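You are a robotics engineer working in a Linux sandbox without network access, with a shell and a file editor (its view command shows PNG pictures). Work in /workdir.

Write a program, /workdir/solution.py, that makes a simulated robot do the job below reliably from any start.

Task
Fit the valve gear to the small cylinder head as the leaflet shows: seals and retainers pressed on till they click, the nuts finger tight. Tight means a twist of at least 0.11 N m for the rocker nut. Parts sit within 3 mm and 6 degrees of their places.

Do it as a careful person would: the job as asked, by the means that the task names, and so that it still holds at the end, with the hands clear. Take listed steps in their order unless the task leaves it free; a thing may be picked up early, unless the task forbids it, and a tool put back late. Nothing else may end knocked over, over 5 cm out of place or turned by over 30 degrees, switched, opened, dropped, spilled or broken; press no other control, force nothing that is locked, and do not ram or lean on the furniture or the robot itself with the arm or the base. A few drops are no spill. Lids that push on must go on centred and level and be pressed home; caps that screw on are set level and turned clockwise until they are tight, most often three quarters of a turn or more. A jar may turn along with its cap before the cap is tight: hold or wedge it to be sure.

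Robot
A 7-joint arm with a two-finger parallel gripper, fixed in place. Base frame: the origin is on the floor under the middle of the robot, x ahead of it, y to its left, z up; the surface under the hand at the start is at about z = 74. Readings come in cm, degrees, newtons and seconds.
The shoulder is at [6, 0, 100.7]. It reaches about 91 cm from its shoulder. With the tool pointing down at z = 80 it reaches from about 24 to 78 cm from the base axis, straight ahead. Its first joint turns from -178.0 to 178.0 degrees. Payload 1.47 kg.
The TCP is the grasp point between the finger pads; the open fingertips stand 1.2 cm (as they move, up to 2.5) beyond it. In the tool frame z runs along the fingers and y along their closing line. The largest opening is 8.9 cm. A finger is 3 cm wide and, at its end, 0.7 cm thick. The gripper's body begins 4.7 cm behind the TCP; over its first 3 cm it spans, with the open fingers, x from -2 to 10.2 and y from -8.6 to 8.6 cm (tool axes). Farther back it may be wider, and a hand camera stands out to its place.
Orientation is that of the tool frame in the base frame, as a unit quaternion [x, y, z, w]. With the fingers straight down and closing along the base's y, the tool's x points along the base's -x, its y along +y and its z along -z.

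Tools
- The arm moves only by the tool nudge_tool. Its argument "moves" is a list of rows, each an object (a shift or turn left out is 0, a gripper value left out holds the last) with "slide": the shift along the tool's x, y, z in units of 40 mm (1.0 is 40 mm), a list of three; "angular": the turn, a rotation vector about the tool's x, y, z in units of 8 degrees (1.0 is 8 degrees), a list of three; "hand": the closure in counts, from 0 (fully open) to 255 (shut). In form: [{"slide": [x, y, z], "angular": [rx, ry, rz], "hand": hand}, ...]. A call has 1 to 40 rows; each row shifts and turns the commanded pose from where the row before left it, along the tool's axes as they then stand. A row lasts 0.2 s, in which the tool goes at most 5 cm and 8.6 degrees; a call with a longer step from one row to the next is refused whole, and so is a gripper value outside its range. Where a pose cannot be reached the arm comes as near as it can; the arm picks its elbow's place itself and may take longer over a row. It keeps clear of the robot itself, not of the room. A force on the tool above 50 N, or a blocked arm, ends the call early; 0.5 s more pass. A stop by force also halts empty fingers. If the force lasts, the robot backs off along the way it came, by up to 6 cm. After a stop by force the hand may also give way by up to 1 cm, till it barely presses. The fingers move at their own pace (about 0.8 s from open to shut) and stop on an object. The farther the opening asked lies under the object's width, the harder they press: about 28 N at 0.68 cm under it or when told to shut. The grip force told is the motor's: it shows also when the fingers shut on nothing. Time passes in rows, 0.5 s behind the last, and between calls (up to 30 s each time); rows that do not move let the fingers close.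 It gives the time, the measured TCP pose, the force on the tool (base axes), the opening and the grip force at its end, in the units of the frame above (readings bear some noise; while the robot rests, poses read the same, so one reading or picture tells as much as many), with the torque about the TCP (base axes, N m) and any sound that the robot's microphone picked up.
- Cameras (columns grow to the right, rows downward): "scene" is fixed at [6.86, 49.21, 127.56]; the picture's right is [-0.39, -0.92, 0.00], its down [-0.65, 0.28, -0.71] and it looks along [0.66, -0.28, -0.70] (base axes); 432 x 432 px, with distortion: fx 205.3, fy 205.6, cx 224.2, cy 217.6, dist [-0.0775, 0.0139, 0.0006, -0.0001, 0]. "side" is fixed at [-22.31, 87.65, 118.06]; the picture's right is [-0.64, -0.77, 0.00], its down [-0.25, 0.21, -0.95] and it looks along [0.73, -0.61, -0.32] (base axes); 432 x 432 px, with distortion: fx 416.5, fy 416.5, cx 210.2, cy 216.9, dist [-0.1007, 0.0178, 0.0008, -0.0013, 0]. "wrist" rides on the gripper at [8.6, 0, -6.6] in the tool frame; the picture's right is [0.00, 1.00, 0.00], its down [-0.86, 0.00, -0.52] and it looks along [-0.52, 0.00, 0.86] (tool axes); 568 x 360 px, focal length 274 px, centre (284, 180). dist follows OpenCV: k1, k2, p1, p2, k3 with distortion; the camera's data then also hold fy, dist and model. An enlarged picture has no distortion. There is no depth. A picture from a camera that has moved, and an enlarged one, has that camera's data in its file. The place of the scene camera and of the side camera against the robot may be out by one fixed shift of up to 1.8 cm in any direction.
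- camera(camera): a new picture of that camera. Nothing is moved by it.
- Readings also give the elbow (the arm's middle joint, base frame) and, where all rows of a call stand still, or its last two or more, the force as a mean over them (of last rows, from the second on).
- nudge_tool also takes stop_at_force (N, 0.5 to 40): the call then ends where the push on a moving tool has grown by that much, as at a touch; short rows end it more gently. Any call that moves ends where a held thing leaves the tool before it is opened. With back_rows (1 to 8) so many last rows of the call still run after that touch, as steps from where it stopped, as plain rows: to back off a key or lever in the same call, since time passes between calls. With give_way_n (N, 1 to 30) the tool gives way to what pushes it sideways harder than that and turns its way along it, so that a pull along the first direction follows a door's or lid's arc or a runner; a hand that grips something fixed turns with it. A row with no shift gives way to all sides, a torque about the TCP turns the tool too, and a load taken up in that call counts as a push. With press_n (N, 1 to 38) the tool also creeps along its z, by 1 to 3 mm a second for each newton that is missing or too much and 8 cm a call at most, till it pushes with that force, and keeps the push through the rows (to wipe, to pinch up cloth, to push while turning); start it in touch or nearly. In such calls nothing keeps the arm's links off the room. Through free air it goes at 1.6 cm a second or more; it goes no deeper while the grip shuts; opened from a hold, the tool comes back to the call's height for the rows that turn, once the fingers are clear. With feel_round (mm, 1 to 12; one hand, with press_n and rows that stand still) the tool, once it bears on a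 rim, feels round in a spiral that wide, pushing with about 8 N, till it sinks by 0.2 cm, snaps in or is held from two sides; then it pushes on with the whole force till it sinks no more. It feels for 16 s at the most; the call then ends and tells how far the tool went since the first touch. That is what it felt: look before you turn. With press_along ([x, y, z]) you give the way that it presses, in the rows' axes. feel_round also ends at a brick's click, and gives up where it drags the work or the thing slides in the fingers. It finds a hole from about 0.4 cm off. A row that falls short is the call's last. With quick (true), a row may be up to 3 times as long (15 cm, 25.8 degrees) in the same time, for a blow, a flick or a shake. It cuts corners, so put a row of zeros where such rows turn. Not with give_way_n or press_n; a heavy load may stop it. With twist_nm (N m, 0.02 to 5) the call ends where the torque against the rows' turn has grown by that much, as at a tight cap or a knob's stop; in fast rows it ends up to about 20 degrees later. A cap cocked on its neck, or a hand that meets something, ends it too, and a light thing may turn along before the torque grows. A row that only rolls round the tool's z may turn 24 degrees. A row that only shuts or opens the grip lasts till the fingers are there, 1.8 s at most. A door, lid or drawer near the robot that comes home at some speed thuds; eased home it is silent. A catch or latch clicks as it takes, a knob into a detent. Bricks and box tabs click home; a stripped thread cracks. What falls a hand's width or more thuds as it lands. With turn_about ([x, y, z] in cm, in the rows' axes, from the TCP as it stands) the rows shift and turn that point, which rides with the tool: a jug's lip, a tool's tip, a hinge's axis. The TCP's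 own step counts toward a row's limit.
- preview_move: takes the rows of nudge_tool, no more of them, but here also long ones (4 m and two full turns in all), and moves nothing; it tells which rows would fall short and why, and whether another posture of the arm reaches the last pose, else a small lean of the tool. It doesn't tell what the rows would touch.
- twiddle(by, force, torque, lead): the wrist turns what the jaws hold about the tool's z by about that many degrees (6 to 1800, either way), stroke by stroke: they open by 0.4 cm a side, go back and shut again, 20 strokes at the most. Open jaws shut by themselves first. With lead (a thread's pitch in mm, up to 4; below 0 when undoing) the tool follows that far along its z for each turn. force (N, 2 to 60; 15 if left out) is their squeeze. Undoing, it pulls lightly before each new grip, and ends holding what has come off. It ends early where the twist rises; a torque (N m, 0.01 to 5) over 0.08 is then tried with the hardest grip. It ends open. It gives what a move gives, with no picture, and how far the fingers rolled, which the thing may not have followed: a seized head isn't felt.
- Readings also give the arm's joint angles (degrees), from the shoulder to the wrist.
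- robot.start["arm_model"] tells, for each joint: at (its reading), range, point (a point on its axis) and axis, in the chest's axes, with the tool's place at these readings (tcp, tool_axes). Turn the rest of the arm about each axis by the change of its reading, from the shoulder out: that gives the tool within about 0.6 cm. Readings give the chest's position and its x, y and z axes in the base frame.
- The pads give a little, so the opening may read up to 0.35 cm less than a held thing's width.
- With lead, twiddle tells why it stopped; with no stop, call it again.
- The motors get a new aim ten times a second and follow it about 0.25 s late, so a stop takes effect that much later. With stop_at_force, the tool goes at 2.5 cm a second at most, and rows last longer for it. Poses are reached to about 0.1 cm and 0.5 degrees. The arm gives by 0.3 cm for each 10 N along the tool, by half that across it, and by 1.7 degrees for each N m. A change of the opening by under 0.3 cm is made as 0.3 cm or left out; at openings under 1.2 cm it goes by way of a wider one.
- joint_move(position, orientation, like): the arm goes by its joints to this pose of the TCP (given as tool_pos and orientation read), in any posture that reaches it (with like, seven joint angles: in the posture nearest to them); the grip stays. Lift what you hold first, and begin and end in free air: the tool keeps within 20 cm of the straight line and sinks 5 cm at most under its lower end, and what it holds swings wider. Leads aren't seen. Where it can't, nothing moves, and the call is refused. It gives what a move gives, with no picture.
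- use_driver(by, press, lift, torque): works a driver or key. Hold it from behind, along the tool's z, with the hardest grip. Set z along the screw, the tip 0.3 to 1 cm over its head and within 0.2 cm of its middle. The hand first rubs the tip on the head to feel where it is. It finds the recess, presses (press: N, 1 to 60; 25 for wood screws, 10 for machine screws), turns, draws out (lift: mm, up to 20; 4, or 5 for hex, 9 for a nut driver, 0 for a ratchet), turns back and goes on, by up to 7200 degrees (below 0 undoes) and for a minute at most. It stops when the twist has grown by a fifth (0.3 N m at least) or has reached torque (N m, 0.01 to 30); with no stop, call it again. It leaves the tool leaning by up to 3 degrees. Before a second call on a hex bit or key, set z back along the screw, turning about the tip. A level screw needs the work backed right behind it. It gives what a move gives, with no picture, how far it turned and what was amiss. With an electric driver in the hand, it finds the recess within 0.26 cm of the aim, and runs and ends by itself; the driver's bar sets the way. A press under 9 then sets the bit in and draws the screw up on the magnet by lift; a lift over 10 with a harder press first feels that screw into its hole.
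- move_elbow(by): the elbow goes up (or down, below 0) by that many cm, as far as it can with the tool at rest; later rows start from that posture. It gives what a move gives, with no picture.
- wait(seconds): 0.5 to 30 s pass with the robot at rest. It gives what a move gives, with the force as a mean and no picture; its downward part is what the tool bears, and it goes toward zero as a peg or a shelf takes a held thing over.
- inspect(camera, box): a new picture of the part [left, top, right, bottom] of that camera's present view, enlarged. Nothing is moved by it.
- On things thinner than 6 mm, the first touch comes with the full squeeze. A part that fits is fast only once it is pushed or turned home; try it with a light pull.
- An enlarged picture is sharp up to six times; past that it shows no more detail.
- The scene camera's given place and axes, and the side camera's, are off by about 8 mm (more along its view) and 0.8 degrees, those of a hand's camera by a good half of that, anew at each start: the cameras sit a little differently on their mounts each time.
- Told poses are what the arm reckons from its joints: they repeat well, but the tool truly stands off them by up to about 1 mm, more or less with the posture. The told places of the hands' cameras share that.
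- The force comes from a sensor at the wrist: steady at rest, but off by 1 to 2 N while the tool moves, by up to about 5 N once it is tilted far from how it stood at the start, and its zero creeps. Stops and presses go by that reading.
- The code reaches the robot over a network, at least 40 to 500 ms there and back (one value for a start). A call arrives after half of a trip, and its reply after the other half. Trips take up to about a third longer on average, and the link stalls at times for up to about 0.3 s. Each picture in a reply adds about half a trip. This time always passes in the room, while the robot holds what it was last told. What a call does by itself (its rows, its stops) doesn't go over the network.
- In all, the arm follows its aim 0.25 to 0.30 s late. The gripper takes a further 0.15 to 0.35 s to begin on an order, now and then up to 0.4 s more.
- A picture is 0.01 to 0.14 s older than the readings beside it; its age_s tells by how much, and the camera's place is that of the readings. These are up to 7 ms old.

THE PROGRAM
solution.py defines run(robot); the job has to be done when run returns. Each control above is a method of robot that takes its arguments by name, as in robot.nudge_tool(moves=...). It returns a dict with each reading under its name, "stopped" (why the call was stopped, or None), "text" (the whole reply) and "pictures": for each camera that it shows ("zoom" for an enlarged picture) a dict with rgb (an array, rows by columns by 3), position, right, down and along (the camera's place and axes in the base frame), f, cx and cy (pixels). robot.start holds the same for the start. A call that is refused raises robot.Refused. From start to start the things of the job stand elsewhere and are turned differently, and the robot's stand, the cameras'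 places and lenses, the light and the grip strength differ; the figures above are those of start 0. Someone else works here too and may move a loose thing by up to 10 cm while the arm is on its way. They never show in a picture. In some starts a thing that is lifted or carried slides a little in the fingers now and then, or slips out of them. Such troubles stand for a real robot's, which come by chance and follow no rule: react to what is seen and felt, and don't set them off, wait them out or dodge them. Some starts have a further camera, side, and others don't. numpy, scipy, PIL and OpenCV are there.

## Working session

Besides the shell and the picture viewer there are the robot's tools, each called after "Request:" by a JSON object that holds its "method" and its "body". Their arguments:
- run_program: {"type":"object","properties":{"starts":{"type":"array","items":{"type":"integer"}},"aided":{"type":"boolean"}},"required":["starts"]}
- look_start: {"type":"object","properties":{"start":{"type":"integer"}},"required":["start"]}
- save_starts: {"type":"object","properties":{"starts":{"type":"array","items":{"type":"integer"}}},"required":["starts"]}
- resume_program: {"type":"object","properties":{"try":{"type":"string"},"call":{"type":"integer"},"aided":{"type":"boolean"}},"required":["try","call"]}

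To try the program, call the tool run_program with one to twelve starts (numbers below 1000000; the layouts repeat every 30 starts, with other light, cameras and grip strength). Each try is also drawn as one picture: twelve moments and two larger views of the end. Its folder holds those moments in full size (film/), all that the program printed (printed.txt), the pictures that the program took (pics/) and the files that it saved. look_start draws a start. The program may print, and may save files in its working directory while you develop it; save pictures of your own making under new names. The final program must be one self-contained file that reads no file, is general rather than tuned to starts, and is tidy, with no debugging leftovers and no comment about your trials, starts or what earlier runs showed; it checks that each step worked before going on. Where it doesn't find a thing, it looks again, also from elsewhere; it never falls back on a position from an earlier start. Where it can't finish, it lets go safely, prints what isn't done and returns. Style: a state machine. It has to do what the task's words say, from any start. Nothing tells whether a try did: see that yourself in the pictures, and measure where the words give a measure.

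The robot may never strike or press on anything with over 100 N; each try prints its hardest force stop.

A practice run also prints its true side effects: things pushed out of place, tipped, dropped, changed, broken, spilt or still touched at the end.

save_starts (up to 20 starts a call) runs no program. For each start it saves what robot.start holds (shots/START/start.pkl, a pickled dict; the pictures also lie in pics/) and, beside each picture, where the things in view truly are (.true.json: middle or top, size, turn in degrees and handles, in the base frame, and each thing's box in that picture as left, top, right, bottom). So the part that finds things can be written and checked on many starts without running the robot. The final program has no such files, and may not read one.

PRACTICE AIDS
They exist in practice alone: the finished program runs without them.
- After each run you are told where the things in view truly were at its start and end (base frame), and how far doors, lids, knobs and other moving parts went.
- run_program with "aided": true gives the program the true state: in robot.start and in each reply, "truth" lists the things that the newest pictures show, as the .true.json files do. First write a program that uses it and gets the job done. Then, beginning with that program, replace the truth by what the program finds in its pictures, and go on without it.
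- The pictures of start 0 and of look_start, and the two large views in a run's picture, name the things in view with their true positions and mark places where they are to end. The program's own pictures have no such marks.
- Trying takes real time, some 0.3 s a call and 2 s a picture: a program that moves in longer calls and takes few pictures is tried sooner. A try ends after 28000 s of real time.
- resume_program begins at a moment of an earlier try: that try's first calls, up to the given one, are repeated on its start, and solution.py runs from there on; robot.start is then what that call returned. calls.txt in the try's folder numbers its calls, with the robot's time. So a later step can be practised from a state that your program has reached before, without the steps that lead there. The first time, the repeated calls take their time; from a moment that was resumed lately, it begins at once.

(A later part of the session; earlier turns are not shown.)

View /workdir/v/a.png

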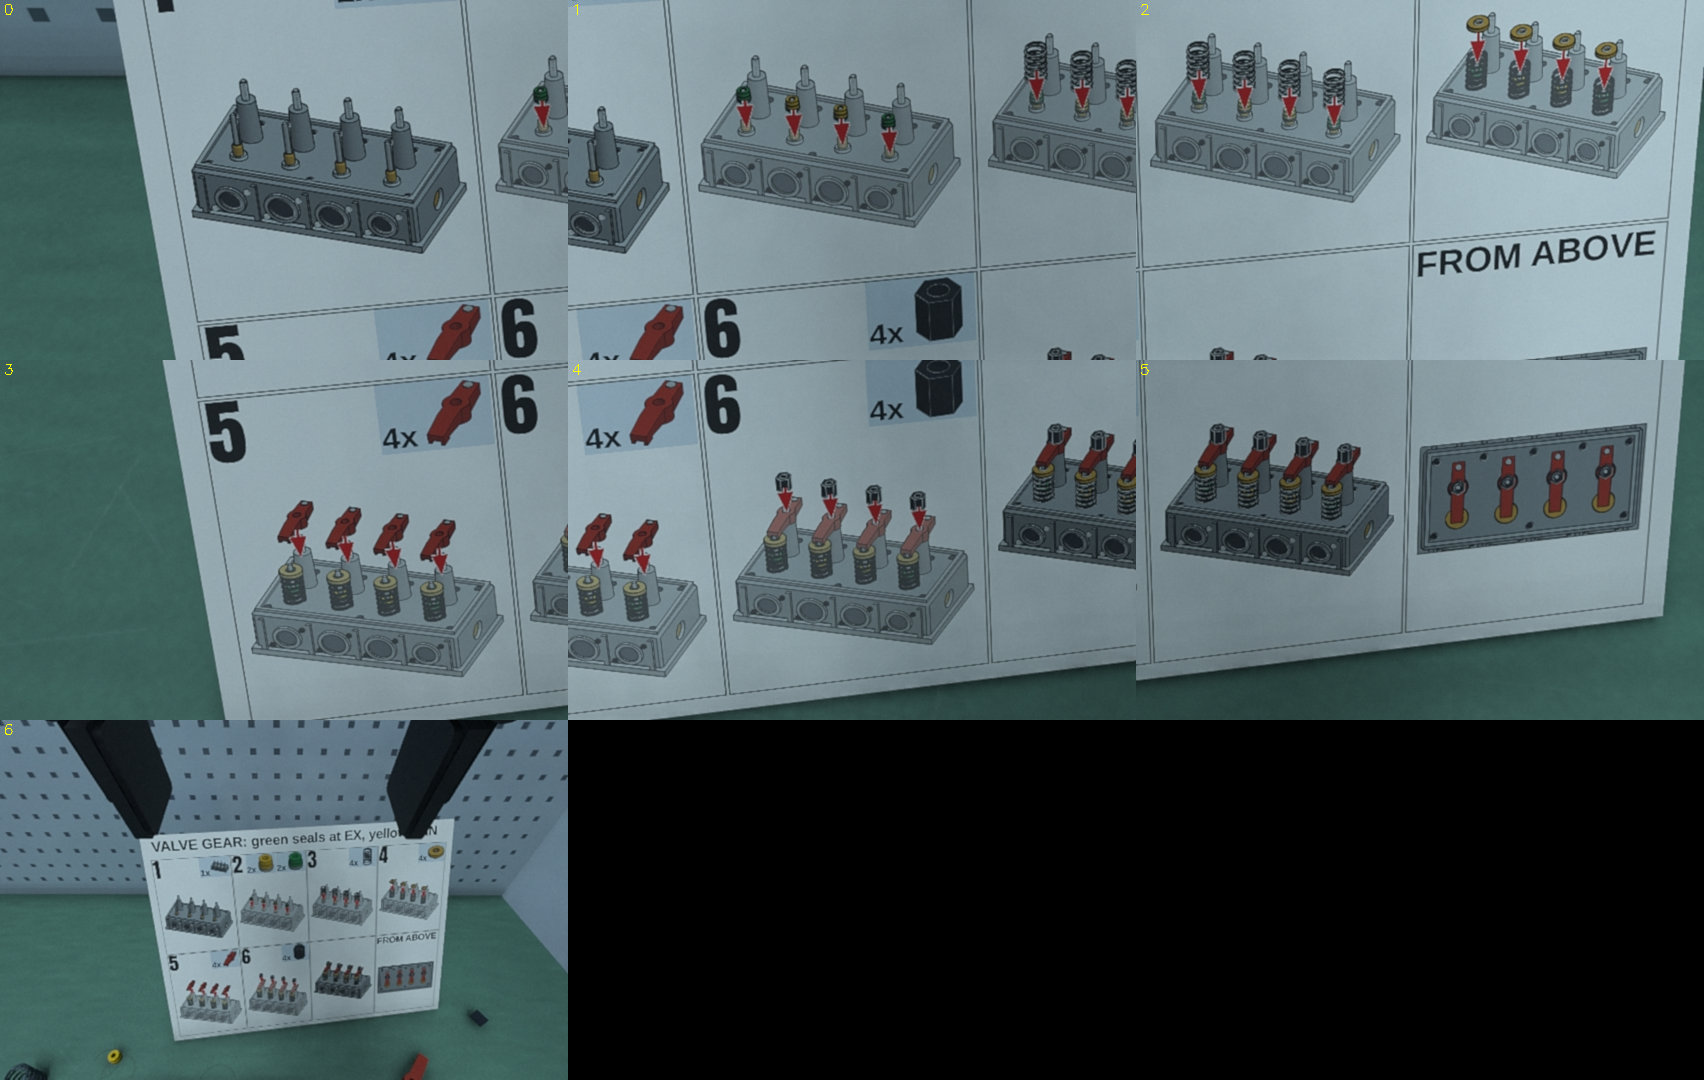

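View /workdir/v/b.png

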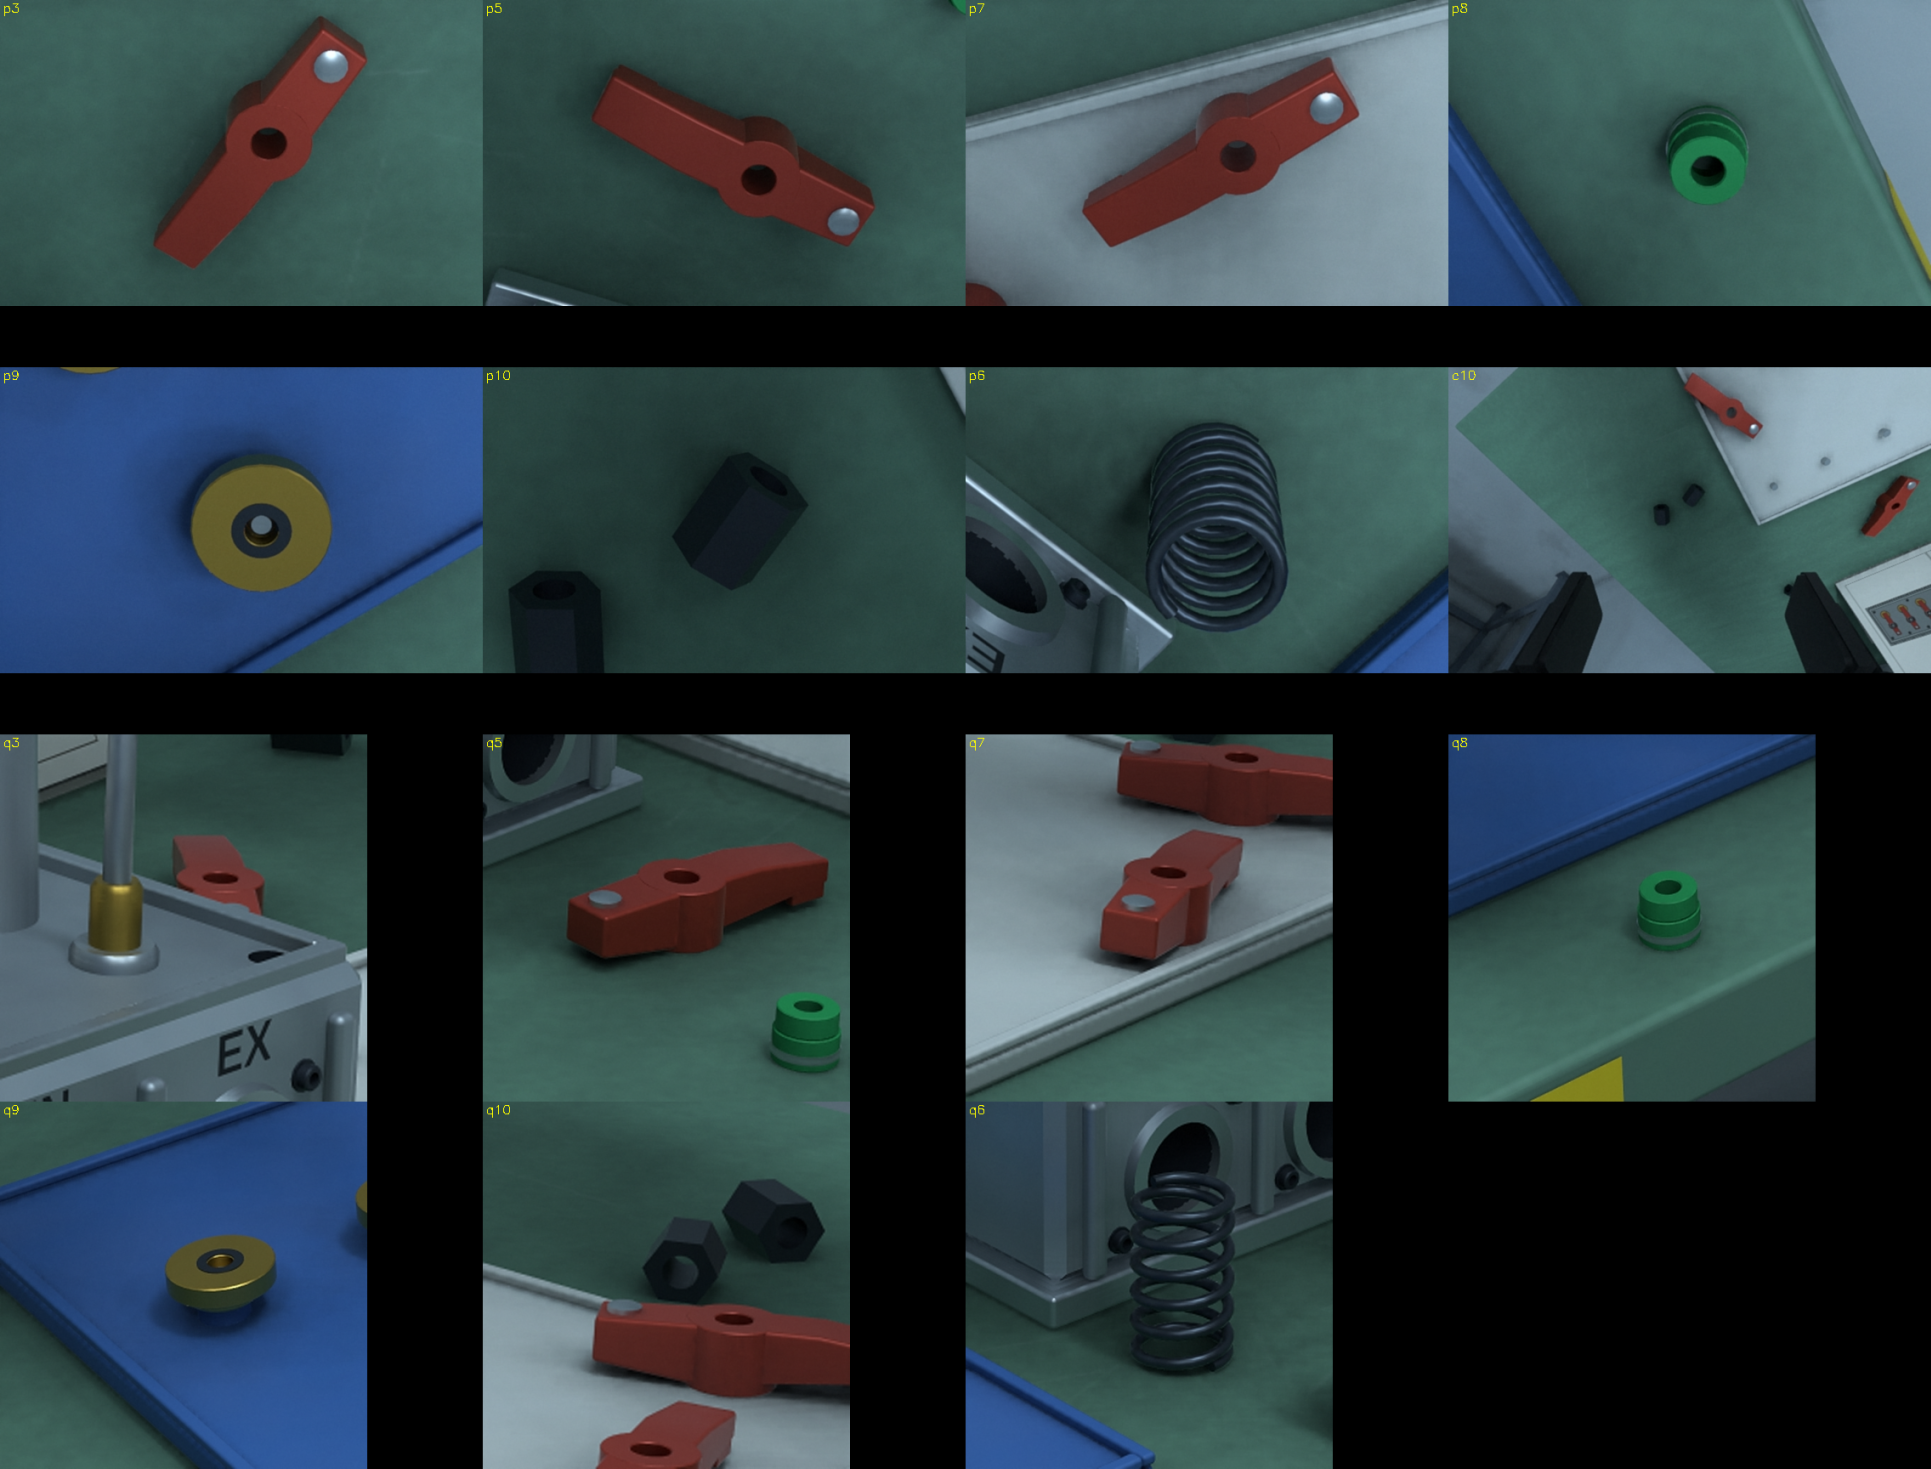

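```bash
cd /workdir; cat > stats.py <<'E'
import json,pickle,numpy as np,glob,collections
for s in range(30):
    d=pickle.load(open(f'shots/{s}/start.pkl','rb'))
    T={}
    for f in glob.glob(f'shots/{s}/pics/*.true.json'):
        for t in json.load(open(f))['things']:
            T[(t['name'],tuple(t['centre']))]=t
    c=collections.Counter(t['name'] for t in T.values())
    ret=[t for t in T.values() if t['name']=='spring retainer']
    print(s,'tool',d['tool_pos'],d['orientation'],'chest',d['chest position'],'f',d['pictures']['wrist']['f'],list(d['pictures']),dict(c),'ret yaw',[t['yaw'] for t in ret])
    print('    ',' '.join(f"{t['name'].split()[1][:3]}({t['centre'][0]:.0f},{t['centre'][1]:.0f},r{np.hypot(t['centre'][0]-6,t['centre'][1]):.0f},z{t['foot_top_z'][0]},t{t['tilt']})" for t in sorted(T.values(),key=lambda t:t['name'])))
E
python3 stats.py
```

```text
0 tool [36.91, 16.55, 107.76] [0.0, 1.0, 0.0, 0.0] chest [-0.01, 0.01, 100.7] f 274.4 ['scene', 'wrist', 'side'] {'checking spring': 4, 'rocker arm': 4, 'stem seal': 3, 'spring retainer': 3, 'rocker nut': 2} ret yaw [-90.0, -90.0, -90.0]
     spr(46,65,r77,z74.0,t0) spr(59,46,r70,z74.0,t0) spr(34,30,r42,z74.0,t0) spr(40,32,r47,z74.0,t0) arm(41,-17,r39,z74.8,t1) arm(60,-6,r54,z74.0,t0) arm(38,12,r34,z74.0,t0) arm(38,-9,r33,z74.8,t0) nut(47,-24,r48,z74.0,t90) nut(68,-19,r65,z74.0,t90) ret(45,56,r68,z75.3,t0) ret(45,51,r64,z75.3,t0) ret(45,45,r60,z75.3,t0) sea(32,52,r58,z74.0,t0) sea(61,61,r82,z74.0,t0) sea(62,36,r67,z74.0,t0)
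1 tool [35.83, 0.75, 109.15] [0.001, 1.0, -0.001, 0.0] chest [0.03, -0.0, 100.72] f 274.4 ['scene', 'wrist', 'side'] {'checking spring': 4, 'rocker arm': 4, 'stem seal': 2, 'spring retainer': 3, 'rocker nut': 3} ret yaw [-45.0, -45.0, -45.0]
     spr(51,37,r59,z74.0,t0) spr(39,53,r62,z74.0,t0) spr(31,49,r55,z74.0,t0) spr(39,10,r34,z74.0,t0) arm(83,11,r77,z74.0,t0) arm(85,1,r79,z74.0,t0) arm(78,-8,r73,z74.8,t0) arm(84,-22,r81,z74.0,t0) nut(52,0,r46,z74.0,t90) nut(46,-2,r40,z74.0,t90) nut(48,3,r42,z74.0,t90) ret(28,36,r42,z75.3,t0) ret(31,32,r41,z75.3,t0) ret(35,28,r41,z75.3,t0) sea(32,14,r30,z74.0,t0) sea(27,15,r26,z74.0,t0)
2 tool [27.55, 38.6, 100.48] [0.0, 1.0, 0.0, 0.0] chest [0.02, 0.02, 100.72] f 274.4 ['scene', 'wrist', 'side'] {'checking spring': 4, 'rocker arm': 4, 'stem seal': 3, 'spring retainer': 3, 'rocker nut': 2} ret yaw [-45.0, -45.0, -45.0]
     spr(39,51,r61,z74.0,t0) spr(50,38,r58,z74.0,t0) spr(24,22,r28,z74.0,t0) spr(16,37,r38,z74.8,t0) arm(74,12,r69,z74.0,t0) arm(72,-13,r67,z74.8,t0) arm(53,1,r47,z74.0,t0) arm(62,-14,r58,z73.5,t14) nut(64,-4,r58,z74.8,t90) nut(76,-3,r70,z74.8,t90) ret(20,43,r46,z75.3,t0) ret(24,39,r43,z75.3,t0) ret(28,36,r42,z75.3,t0) sea(29,51,r56,z74.0,t180) sea(38,12,r34,z74.0,t0) sea(33,24,r36,z74.0,t0)
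3 tool [43.88, 2.1, 108.42] [0.0, 1.0, 0.0, 0.0] chest [0.01, -0.0, 100.69] f 274.4 ['scene', 'wrist', 'side'] {'checking spring': 4, 'rocker arm': 4, 'stem seal': 3, 'spring retainer': 3, 'rocker nut': 2} ret yaw [-88.0, -88.0, -88.0]
     spr(58,6,r52,z74.8,t0) spr(46,14,r43,z74.8,t0) spr(48,-14,r44,z74.0,t0) spr(49,25,r50,z74.0,t0) arm(71,-45,r79,z73.6,t14) arm(43,-46,r59,z74.0,t0) arm(42,-29,r46,z74.0,t0) arm(56,-57,r76,z74.8,t1) nut(66,-51,r78,z74.8,t90) nut(64,-54,r79,z74.8,t90) ret(53,18,r50,z75.3,t0) ret(53,12,r48,z75.3,t0) ret(53,7,r48,z75.3,t0) sea(46,-6,r40,z74.0,t0) sea(73,2,r67,z74.0,t0) sea(67,11,r62,z74.0,t0)
4 tool [28.25, 25.68, 103.57] [0.0, 1.0, 0.0, 0.0] chest [0.01, 0.0, 100.7] f 274.4 ['scene', 'wrist', 'side'] {'checking spring': 4, 'rocker arm': 4, 'stem seal': 3, 'spring retainer': 3, 'rocker nut': 2} ret yaw [-89.0, -89.0, -89.0]
     spr(54,17,r51,z74.0,t0) spr(79,27,r77,z74.0,t0) spr(57,28,r58,z74.8,t0) spr(52,0,r46,z74.0,t0) arm(48,-15,r45,z73.8,t11) arm(63,-44,r72,z74.0,t0) arm(72,-24,r70,z73.7,t11) arm(56,-45,r68,z74.0,t0) nut(49,4,r43,z74.0,t90) nut(81,-33,r82,z74.0,t90) ret(61,45,r71,z75.3,t0) ret(61,40,r68,z75.3,t0) ret(61,34,r65,z75.3,t0) sea(49,22,r49,z74.0,t0) sea(48,34,r54,z74.0,t0) sea(48,45,r61,z74.0,t0)
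5 tool [45.89, -15.75, 102.3] [0.0, 1.0, 0.0, 0.0] chest [-0.0, -0.01, 100.7] f 274.4 ['scene', 'wrist', 'side'] {'checking spring': 4, 'rocker arm': 4, 'stem seal': 3, 'spring retainer': 3, 'rocker nut': 2} ret yaw [-90.0, -90.0, -90.0]
     spr(43,9,r38,z74.0,t0) spr(70,23,r68,z74.0,t0) spr(58,55,r76,z74.0,t0) spr(45,36,r53,z74.8,t0) arm(44,-44,r58,z74.0,t0) arm(41,-14,r37,z74.6,t4) arm(67,-29,r68,z74.0,t0) arm(51,-27,r53,z74.8,t0) nut(64,-8,r59,z74.0,t90) nut(45,14,r41,z74.0,t90) ret(50,41,r60,z75.3,t0) ret(50,36,r57,z75.3,t0) ret(50,30,r53,z75.3,t0) sea(37,43,r53,z74.0,t0) sea(38,30,r44,z74.0,t0) sea(55,39,r63,z74.8,t0)
6 tool [37.98, 26.44, 106.8] [0.001, 1.0, 0.0, 0.0] chest [0.0, -0.01, 100.7] f 274.4 ['scene', 'wrist', 'side'] {'checking spring': 4, 'rocker arm': 4, 'stem seal': 3, 'spring retainer': 3, 'rocker nut': 2} ret yaw [-40.0, -40.0, -40.0]
     spr(32,56,r62,z74.0,t0) spr(9,50,r50,z74.8,t0) spr(14,68,r69,z74.0,t0) spr(32,22,r34,z74.0,t0) arm(76,19,r73,z74.0,t0) arm(66,-6,r60,z74.0,t0) arm(58,12,r54,z74.8,t0) arm(62,4,r56,z74.8,t0) nut(71,-0,r65,z74.0,t90) nut(45,16,r43,z74.0,t90) ret(12,55,r55,z75.3,t0) ret(16,52,r53,z75.3,t0) ret(20,48,r50,z75.3,t0) sea(2,63,r63,z74.0,t0) sea(14,58,r58,z74.8,t0) sea(26,33,r38,z74.0,t0)
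7 tool [46.15, -3.54, 101.31] [0.0, 1.0, 0.0, 0.0] chest [-0.01, -0.01, 100.69] f 274.4 ['scene', 'wrist', 'side'] {'checking spring': 4, 'rocker arm': 4, 'stem seal': 3, 'spring retainer': 3, 'rocker nut': 2} ret yaw [-86.0, -86.0, -86.0]
     spr(38,58,r66,z74.0,t0) spr(35,19,r35,z74.0,t0) spr(50,48,r65,z74.8,t0) spr(38,3,r32,z74.0,t0) arm(32,-5,r27,z74.0,t0) arm(61,-14,r57,z74.0,t0) arm(32,-28,r38,z74.0,t0) arm(52,-35,r58,z74.0,t0) nut(48,-24,r48,z74.8,t90) nut(37,12,r33,z74.0,t90) ret(44,47,r60,z75.3,t0) ret(44,42,r57,z75.3,t0) ret(45,36,r53,z75.3,t0) sea(52,31,r55,z74.8,t180) sea(65,31,r66,z74.0,t0) sea(31,2,r25,z74.0,t0)
8 tool [9.86, 39.98, 105.95] [0.0, 1.0, 0.0, 0.0] chest [-0.0, -0.02, 100.71] f 274.4 ['scene', 'wrist', 'side'] {'checking spring': 4, 'rocker arm': 4, 'stem seal': 3, 'spring retainer': 3, 'rocker nut': 2} ret yaw [-45.0, -45.0, -45.0]
     spr(-0,54,r55,z74.0,t0) spr(28,71,r74,z74.0,t0) spr(2,59,r59,z74.0,t0) spr(34,26,r38,z74.0,t0) arm(64,28,r64,z74.0,t0) arm(80,14,r75,z74.0,t0) arm(74,6,r68,z74.0,t0) arm(64,-7,r59,z74.0,t0) nut(46,10,r41,z74.0,t90) nut(37,20,r37,z74.0,t90) ret(13,57,r58,z75.3,t0) ret(17,54,r55,z75.3,t0) ret(21,50,r52,z75.3,t0) sea(17,73,r74,z74.0,t0) sea(22,33,r37,z74.0,t0) sea(30,70,r74,z73.8,t90)
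9 tool [-0.53, -48.82, 101.07] [-0.001, 1.0, 0.0, 0.0] chest [0.01, -0.0, 100.7] f 274.4 ['scene', 'wrist', 'side'] {'checking spring': 4, 'rocker arm': 4, 'stem seal': 3, 'spring retainer': 3, 'rocker nut': 2} ret yaw [-135.0, -135.0, -135.0]
     spr(43,-34,r50,z74.8,t0) spr(47,-11,r43,z74.0,t0) spr(56,-44,r66,z74.0,t0) spr(32,-30,r40,z74.8,t0) arm(8,-48,r48,z74.0,t0) arm(-6,-74,r75,z74.8,t0) arm(8,-63,r63,z74.6,t3) arm(-14,-67,r70,z74.0,t0) nut(10,-55,r55,z74.0,t90) nut(17,-70,r71,z74.0,t90) ret(47,-24,r47,z75.3,t0) ret(43,-28,r46,z75.3,t0) ret(39,-32,r46,z75.3,t0) sea(13,-40,r41,z74.0,t0) sea(30,-22,r33,z74.0,t0) sea(46,-46,r62,z74.0,t0)
10 tool [26.78, 43.64, 100.86] [0.0, 1.0, 0.0, 0.0] chest [0.0, -0.01, 100.71] f 274.4 ['scene', 'wrist', 'side'] {'checking spring': 4, 'rocker arm': 4, 'stem seal': 3, 'spring retainer': 3, 'rocker nut': 2} ret yaw [-39.0, -39.0, -39.0]
     spr(48,48,r64,z73.9,t90) spr(36,21,r36,z74.0,t0) spr(36,12,r32,z74.0,t0) spr(53,-2,r47,z74.0,t0) arm(88,-5,r82,z74.0,t0) arm(65,-19,r62,z74.0,t0) arm(81,-0,r75,z73.6,t13) arm(75,-8,r70,z74.7,t2) nut(61,-7,r56,z74.0,t90) nut(71,-25,r70,z74.0,t90) ret(40,37,r50,z75.3,t0) ret(44,33,r51,z75.3,t0) ret(48,30,r52,z75.3,t0) sea(46,6,r41,z74.0,t0) sea(49,22,r48,z74.8,t0) sea(44,15,r41,z74.0,t0)
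11 tool [37.72, -26.8, 111.41] [0.0, 1.0, 0.001, -0.001] chest [-0.0, -0.01, 100.7] f 274.4 ['scene', 'wrist', 'side'] {'checking spring': 4, 'rocker arm': 4, 'stem seal': 3, 'spring retainer': 3, 'rocker nut': 2} ret yaw [-91.0, -91.0, -91.0]
     spr(48,28,r50,z74.0,t0) spr(50,17,r47,z74.0,t0) spr(68,18,r64,z74.8,t0) spr(61,29,r62,z74.0,t0) arm(77,-34,r79,z74.0,t0) arm(53,-10,r48,z74.0,t0) arm(61,-35,r65,z74.8,t0) arm(45,-42,r57,z74.0,t0) nut(51,-18,r49,z74.0,t90) nut(47,-16,r44,z74.0,t90) ret(63,20,r60,z75.3,t0) ret(63,14,r59,z75.3,t0) ret(63,9,r58,z75.3,t0) sea(48,-4,r42,z74.0,t0) sea(48,-8,r43,z74.0,t0) sea(49,-28,r51,z74.0,t0)
12 tool [46.64, 25.94, 111.15] [0.0, 1.0, 0.0, 0.0] chest [0.0, -0.01, 100.7] f 274.4 ['scene', 'wrist', 'side'] {'checking spring': 4, 'rocker arm': 4, 'stem seal': 3, 'spring retainer': 3, 'rocker nut': 2} ret yaw [-45.0, -45.0, -45.0]
     spr(34,65,r71,z74.0,t0) spr(13,48,r48,z74.0,t0) spr(16,53,r54,z74.0,t0) spr(21,38,r41,z74.0,t0) arm(83,14,r78,z74.0,t0) arm(76,22,r73,z74.0,t0) arm(69,-10,r64,z74.0,t0) arm(54,10,r50,z74.0,t0) nut(62,-3,r57,z74.0,t90) nut(80,3,r74,z74.8,t90) ret(28,50,r55,z75.3,t0) ret(31,46,r53,z75.3,t0) ret(35,43,r52,z75.3,t0) sea(27,60,r64,z74.0,t0) sea(53,49,r68,z74.0,t0) sea(25,46,r50,z74.8,t0)
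13 tool [7.93, 50.9, 101.97] [0.001, 1.0, 0.0, 0.0] chest [-0.0, 0.01, 100.71] f 274.4 ['scene', 'wrist', 'side'] {'checking spring': 4, 'rocker arm': 4, 'stem seal': 3, 'spring retainer': 3, 'rocker nut': 2} ret yaw [-45.0, -45.0, -45.0]
     spr(34,36,r46,z74.8,t0) spr(29,64,r68,z74.0,t0) spr(25,46,r49,z74.8,t0) spr(50,58,r72,z74.0,t0) arm(76,-3,r70,z73.6,t90) arm(92,-8,r86,z74.0,t0) arm(76,20,r73,z74.8,t0) arm(84,14,r79,z74.8,t0) nut(68,4,r62,z74.0,t90) nut(77,12,r72,z74.8,t90) ret(28,50,r55,z75.3,t0) ret(31,46,r53,z75.3,t0) ret(35,43,r52,z75.3,t0) sea(16,50,r51,z74.0,t0) sea(42,26,r44,z74.0,t0) sea(37,22,r38,z74.0,t0)
14 tool [25.48, 31.0, 109.17] [0.0, 1.0, 0.0, 0.001] chest [0.0, 0.01, 100.69] f 274.4 ['scene', 'wrist', 'side'] {'checking spring': 4, 'rocker arm': 4, 'stem seal': 3, 'spring retainer': 3, 'rocker nut': 2} ret yaw [-45.0, -45.0, -45.0]
     spr(3,60,r60,z74.0,t0) spr(23,55,r57,z74.8,t0) spr(24,29,r34,z74.0,t0) spr(11,41,r41,z74.0,t0) arm(35,24,r38,z74.0,t0) arm(57,20,r55,z74.8,t0) arm(64,-7,r59,z74.0,t0) arm(71,5,r65,z73.6,t12) nut(65,26,r65,z74.0,t90) nut(50,41,r60,z74.0,t90) ret(13,57,r58,z75.3,t0) ret(17,54,r55,z75.3,t0) ret(21,50,r52,z75.3,t0) sea(33,56,r62,z74.0,t180) sea(17,48,r50,z74.8,t0) sea(30,58,r63,z74.0,t0)
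15 tool [41.98, -7.65, 109.94] [0.001, 1.0, 0.0, 0.0] chest [0.02, 0.0, 100.69] f 274.4 ['scene', 'wrist', 'side'] {'checking spring': 4, 'rocker arm': 4, 'spring retainer': 3, 'rocker nut': 3, 'stem seal': 2} ret yaw [-88.0, -88.0, -88.0]
     spr(59,32,r62,z74.0,t0) spr(55,66,r82,z74.0,t0) spr(29,19,r30,z74.0,t0) spr(50,69,r82,z74.0,t0) arm(52,4,r46,z73.7,t14) arm(28,-9,r23,z74.0,t0) arm(54,-8,r49,z74.0,t0) arm(39,-10,r34,z74.8,t0) nut(56,22,r55,z74.0,t90) nut(40,-21,r39,z74.0,t90) nut(35,-21,r36,z74.0,t90) ret(38,61,r69,z75.3,t0) ret(38,55,r64,z75.3,t0) ret(38,50,r59,z75.3,t0) sea(33,38,r46,z74.0,t0) sea(33,67,r72,z74.0,t0)
16 tool [38.95, 24.99, 110.8] [0.0, 1.0, 0.0, 0.0] chest [-0.02, 0.0, 100.7] f 274.4 ['scene', 'wrist', 'side'] {'checking spring': 4, 'rocker arm': 4, 'stem seal': 3, 'spring retainer': 3, 'rocker nut': 2} ret yaw [-90.0, -90.0, -90.0]
     spr(65,48,r76,z74.0,t0) spr(45,11,r40,z74.0,t0) spr(46,-13,r42,z74.0,t0) spr(62,30,r64,z74.8,t0) arm(55,-23,r54,z74.8,t0) arm(69,-43,r76,z74.0,t0) arm(51,-33,r56,z74.8,t0) arm(54,-45,r66,z74.0,t0) nut(48,-3,r42,z74.0,t90) nut(43,-2,r37,z74.0,t90) ret(55,36,r61,z75.3,t0) ret(55,31,r58,z75.3,t0) ret(55,25,r55,z75.3,t0) sea(43,29,r47,z74.0,t0) sea(42,25,r43,z74.0,t180) sea(54,48,r68,z74.0,t0)
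17 tool [27.54, 42.2, 105.61] [0.0, 1.0, 0.0, 0.0] chest [-0.0, -0.02, 100.7] f 274.4 ['scene', 'wrist', 'side'] {'checking spring': 4, 'rocker arm': 4, 'stem seal': 3, 'spring retainer': 3, 'rocker nut': 2} ret yaw [-90.0, -90.0, -90.0]
     spr(63,51,r76,z74.0,t0) spr(60,30,r61,z74.8,t0) spr(45,22,r45,z74.0,t0) spr(48,12,r44,z74.0,t0) arm(45,2,r39,z74.0,t0) arm(71,-17,r67,z74.0,t0) arm(61,-14,r57,z74.6,t5) arm(75,-26,r74,z74.0,t0) nut(45,-38,r54,z74.0,t90) nut(42,-25,r43,z74.0,t90) ret(55,46,r67,z75.3,t0) ret(55,41,r64,z75.3,t0) ret(55,35,r60,z75.3,t0) sea(49,40,r59,z74.8,t0) sea(72,47,r81,z74.0,t0) sea(49,56,r70,z74.0,t0)
18 tool [40.07, 23.14, 104.32] [0.0, 1.0, 0.0, 0.0] chest [0.0, -0.01, 100.69] f 274.4 ['scene', 'wrist', 'side'] {'checking spring': 4, 'rocker arm': 4, 'stem seal': 3, 'spring retainer': 3, 'rocker nut': 2} ret yaw [-90.0, -90.0, -90.0]
     spr(42,26,r45,z74.0,t0) spr(49,22,r49,z74.0,t0) spr(44,10,r39,z74.0,t0) spr(73,18,r70,z74.0,t0) arm(43,-26,r45,z74.0,t0) arm(43,-8,r38,z74.0,t0) arm(51,-34,r56,z74.0,t0) arm(58,-12,r53,z74.8,t0) nut(57,-20,r55,z74.8,t90) nut(69,-28,r69,z74.0,t90) ret(55,46,r67,z75.3,t0) ret(55,41,r64,z75.3,t0) ret(55,35,r60,z75.3,t0) sea(50,34,r55,z74.8,t0) sea(68,27,r68,z74.0,t0) sea(49,12,r45,z74.0,t0)
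19 tool [41.6, 8.86, 110.73] [0.0, 1.0, 0.0, -0.001] chest [0.01, -0.01, 100.7] f 274.4 ['scene', 'wrist', 'side'] {'checking spring': 4, 'rocker arm': 4, 'stem seal': 3, 'spring retainer': 3, 'rocker nut': 2} ret yaw [-45.0, -45.0, -45.0]
     spr(17,44,r45,z74.0,t0) spr(16,79,r80,z74.0,t0) spr(14,55,r56,z74.8,t0) spr(21,40,r43,z74.0,t0) arm(65,38,r70,z74.0,t0) arm(62,10,r57,z74.8,t1) arm(65,27,r65,z73.6,t15) arm(78,28,r77,z74.0,t0) nut(47,13,r43,z74.0,t90) nut(28,33,r40,z74.0,t90) ret(13,64,r65,z75.3,t0) ret(17,61,r62,z75.3,t0) ret(21,57,r59,z75.3,t0) sea(20,66,r68,z74.8,t0) sea(33,62,r67,z74.0,t0) sea(39,20,r39,z74.0,t0)
20 tool [6.91, 48.55, 107.26] [0.0, 1.0, -0.002, 0.0] chest [-0.0, 0.02, 100.69] f 274.4 ['scene', 'wrist', 'side'] {'checking spring': 4, 'rocker arm': 4, 'stem seal': 3, 'spring retainer': 3, 'rocker nut': 2} ret yaw [-45.0, -45.0, -45.0]
     spr(34,41,r50,z74.8,t0) spr(46,68,r79,z74.0,t0) spr(32,62,r67,z74.0,t0) spr(57,13,r52,z74.0,t0) arm(50,20,r48,z74.0,t0) arm(86,25,r84,z74.0,t0) arm(68,-2,r62,z74.0,t0) arm(85,-14,r80,z74.0,t0) nut(78,7,r72,z74.8,t90) nut(82,-3,r76,z74.8,t90) ret(35,50,r58,z75.3,t0) ret(38,46,r57,z75.3,t0) ret(42,43,r56,z75.3,t0) sea(52,15,r49,z74.0,t0) sea(45,26,r47,z74.0,t0) sea(30,57,r62,z74.0,t0)
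21 tool [43.41, 19.21, 103.91] [0.0, 1.0, 0.0, 0.001] chest [-0.01, 0.01, 100.69] f 274.4 ['scene', 'wrist', 'side'] {'checking spring': 4, 'rocker arm': 4, 'stem seal': 3, 'spring retainer': 3, 'rocker nut': 2} ret yaw [-90.0, -90.0, -90.0]
     spr(60,32,r63,z74.0,t0) spr(44,18,r42,z74.0,t0) spr(56,28,r57,z74.0,t0) spr(76,1,r70,z74.0,t0) arm(69,-58,r86,z74.0,t0) arm(46,-24,r47,z74.0,t0) arm(54,-52,r71,z74.6,t3) arm(66,-36,r70,z73.5,t17) nut(43,-33,r50,z74.0,t90) nut(50,-34,r55,z74.8,t90) ret(55,21,r53,z75.3,t0) ret(55,16,r51,z75.3,t0) ret(55,10,r50,z75.3,t0) sea(43,-6,r38,z74.0,t0) sea(47,-14,r44,z74.0,t0) sea(74,19,r71,z74.0,t0)
22 tool [36.36, 28.22, 111.51] [0.0, 1.0, 0.0, 0.001] chest [-0.0, 0.0, 100.69] f 274.4 ['scene', 'wrist', 'side'] {'checking spring': 4, 'rocker arm': 4, 'stem seal': 3, 'spring retainer': 3, 'rocker nut': 2} ret yaw [-45.0, -45.0, -45.0]
     spr(31,62,r67,z74.0,t0) spr(11,49,r49,z74.0,t0) spr(28,40,r46,z74.0,t0) spr(16,44,r45,z74.0,t0) arm(34,30,r41,z74.0,t0) arm(72,42,r78,z74.0,t0) arm(68,2,r62,z74.0,t0) arm(77,11,r71,z74.0,t0) nut(63,20,r60,z74.8,t90) nut(58,27,r58,z74.8,t90) ret(13,64,r65,z75.3,t0) ret(17,61,r62,z75.3,t0) ret(21,57,r59,z75.3,t0) sea(31,69,r74,z74.0,t0) sea(23,41,r45,z74.0,t0) sea(20,68,r69,z74.8,t0)
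23 tool [43.06, 2.76, 108.56] [-0.001, 1.0, 0.0, 0.0] chest [-0.0, 0.01, 100.71] f 274.4 ['scene', 'wrist', 'side'] {'checking spring': 4, 'rocker arm': 4, 'stem seal': 3, 'spring retainer': 3, 'rocker nut': 2} ret yaw [-90.0, -90.0, -90.0]
     spr(42,50,r62,z74.0,t0) spr(36,42,r52,z73.7,t90) spr(40,16,r38,z74.0,t0) spr(36,20,r36,z74.0,t0) arm(40,-7,r35,z74.0,t0) arm(42,9,r37,z74.0,t0) arm(63,-36,r68,z74.0,t0) arm(47,-40,r57,z74.0,t0) nut(62,-13,r58,z74.0,t90) nut(45,-7,r40,z74.0,t90) ret(50,41,r60,z75.3,t0) ret(50,36,r57,z75.3,t0) ret(50,30,r53,z75.3,t0) sea(64,36,r69,z74.0,t0) sea(36,28,r41,z74.0,t0) sea(69,43,r76,z74.0,t0)
24 tool [10.95, 48.13, 101.08] [-0.001, 1.0, 0.0, 0.001] chest [0.01, -0.01, 100.71] f 274.4 ['scene', 'wrist', 'side'] {'checking spring': 4, 'rocker arm': 3, 'stem seal': 3, 'spring retainer': 3, 'rocker nut': 3} ret yaw [-45.0, -45.0, -45.0]
     spr(35,54,r61,z74.0,t0) spr(41,17,r39,z74.0,t0) spr(43,47,r60,z74.0,t0) spr(24,29,r34,z74.0,t0) arm(63,2,r57,z74.8,t1) arm(54,6,r49,z74.0,t0) arm(91,-14,r86,z74.0,t0) nut(79,-19,r76,z74.0,t90) nut(63,-10,r58,z74.0,t90) nut(54,-2,r48,z74.0,t90) ret(28,43,r48,z75.3,t0) ret(31,39,r47,z75.3,t0) ret(35,36,r46,z75.3,t0) sea(22,51,r53,z74.0,t0) sea(19,32,r35,z74.0,t0) sea(54,41,r63,z74.0,t0)
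25 tool [41.57, 20.29, 101.96] [0.0, 1.0, 0.0, 0.0] chest [0.01, -0.01, 100.69] f 274.4 ['scene', 'wrist', 'side'] {'checking spring': 4, 'rocker arm': 4, 'stem seal': 2, 'spring retainer': 3, 'rocker nut': 3} ret yaw [-45.0, -45.0, -45.0]
     spr(19,80,r81,z74.0,t0) spr(30,31,r39,z74.0,t0) spr(24,41,r45,z74.0,t0) spr(3,64,r64,z74.0,t0) arm(69,24,r67,z73.6,t12) arm(63,13,r59,z74.8,t0) arm(78,12,r73,z74.0,t0) arm(42,18,r40,z74.0,t0) nut(47,13,r43,z74.0,t90) nut(68,15,r64,z74.8,t90) nut(75,33,r77,z74.0,t90) ret(13,64,r65,z75.3,t0) ret(17,61,r62,z75.3,t0) ret(21,57,r59,z75.3,t0) sea(8,52,r52,z74.0,t180) sea(32,35,r44,z74.0,t0)
26 tool [40.26, 5.87, 110.8] [0.0, 1.0, 0.0, 0.0] chest [0.0, 0.0, 100.71] f 274.4 ['scene', 'wrist', 'side'] {'checking spring': 4, 'rocker arm': 4, 'stem seal': 3, 'spring retainer': 3, 'rocker nut': 2} ret yaw [-90.0, -90.0, -90.0]
     spr(67,50,r79,z74.0,t0) spr(39,30,r45,z74.0,t0) spr(35,17,r34,z74.0,t0) spr(48,53,r67,z74.0,t0) arm(44,-3,r38,z74.0,t0) arm(39,-17,r37,z74.0,t0) arm(38,-32,r45,z74.0,t0) arm(51,-14,r47,z74.8,t1) nut(62,-13,r57,z74.8,t90) nut(48,-43,r60,z74.0,t90) ret(50,41,r60,z75.3,t0) ret(50,36,r57,z75.3,t0) ret(50,30,r53,z75.3,t0) sea(44,16,r41,z74.0,t0) sea(41,9,r36,z74.0,t0) sea(59,21,r57,z74.0,t0)
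27 tool [41.92, 1.88, 102.09] [0.0, 1.0, 0.0, 0.0] chest [-0.01, -0.0, 100.7] f 274.4 ['scene', 'wrist', 'side'] {'checking spring': 4, 'rocker arm': 4, 'stem seal': 3, 'spring retainer': 3, 'rocker nut': 2} ret yaw [-90.0, -90.0, -90.0]
     spr(46,47,r62,z74.0,t0) spr(43,58,r68,z74.8,t0) spr(24,48,r51,z74.0,t0) spr(29,40,r46,z74.0,t0) arm(59,14,r55,z74.0,t0) arm(23,10,r20,z73.6,t12) arm(43,4,r37,z74.8,t0) arm(42,-18,r40,z74.0,t0) nut(51,1,r45,z74.0,t90) nut(26,-15,r25,z74.0,t90) ret(35,66,r72,z75.3,t0) ret(35,61,r67,z75.3,t0) ret(35,55,r62,z75.3,t0) sea(48,61,r74,z74.0,t0) sea(51,73,r86,z74.0,t0) sea(22,55,r58,z74.0,t0)
28 tool [44.67, -4.47, 110.34] [0.0, 1.0, 0.0, 0.0] chest [0.01, -0.01, 100.69] f 274.4 ['scene', 'wrist', 'side'] {'checking spring': 4, 'rocker arm': 4, 'stem seal': 3, 'spring retainer': 3, 'rocker nut': 2} ret yaw [-93.0, -93.0, -93.0]
     spr(71,27,r70,z74.0,t0) spr(55,17,r52,z74.0,t0) spr(48,3,r42,z74.0,t0) spr(49,12,r45,z74.0,t0) arm(44,-26,r46,z73.6,t12) arm(42,-11,r37,z74.0,t0) arm(58,-20,r56,z74.8,t1) arm(60,-44,r69,z74.0,t0) nut(49,-9,r44,z74.0,t90) nut(47,-4,r42,z74.0,t90) ret(58,41,r66,z75.3,t0) ret(58,36,r63,z75.3,t0) ret(57,30,r60,z75.3,t0) sea(52,37,r59,z74.8,t0) sea(53,28,r54,z74.8,t0) sea(44,9,r39,z74.0,t0)
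29 tool [38.01, 26.36, 107.58] [0.0, 1.0, -0.001, 0.0] chest [0.0, -0.0, 100.71] f 274.4 ['scene', 'wrist', 'side'] {'checking spring': 4, 'rocker arm': 4, 'stem seal': 3, 'spring retainer': 3, 'rocker nut': 2} ret yaw [-45.0, -45.0, -45.0]
     spr(37,44,r54,z74.8,t0) spr(19,35,r37,z74.0,t0) spr(26,57,r61,z74.0,t0) spr(56,6,r50,z74.0,t0) arm(80,-19,r77,z74.0,t0) arm(85,-8,r79,z73.6,t15) arm(59,-6,r54,z74.0,t0) arm(72,-9,r66,z74.8,t0) nut(90,-1,r84,z74.0,t90) nut(36,19,r36,z74.0,t90) ret(28,43,r48,z75.3,t0) ret(31,39,r47,z75.3,t0) ret(35,36,r46,z75.3,t0) sea(29,62,r66,z74.0,t0) sea(19,47,r49,z74.0,t0) sea(38,39,r50,z74.8,t0)
```

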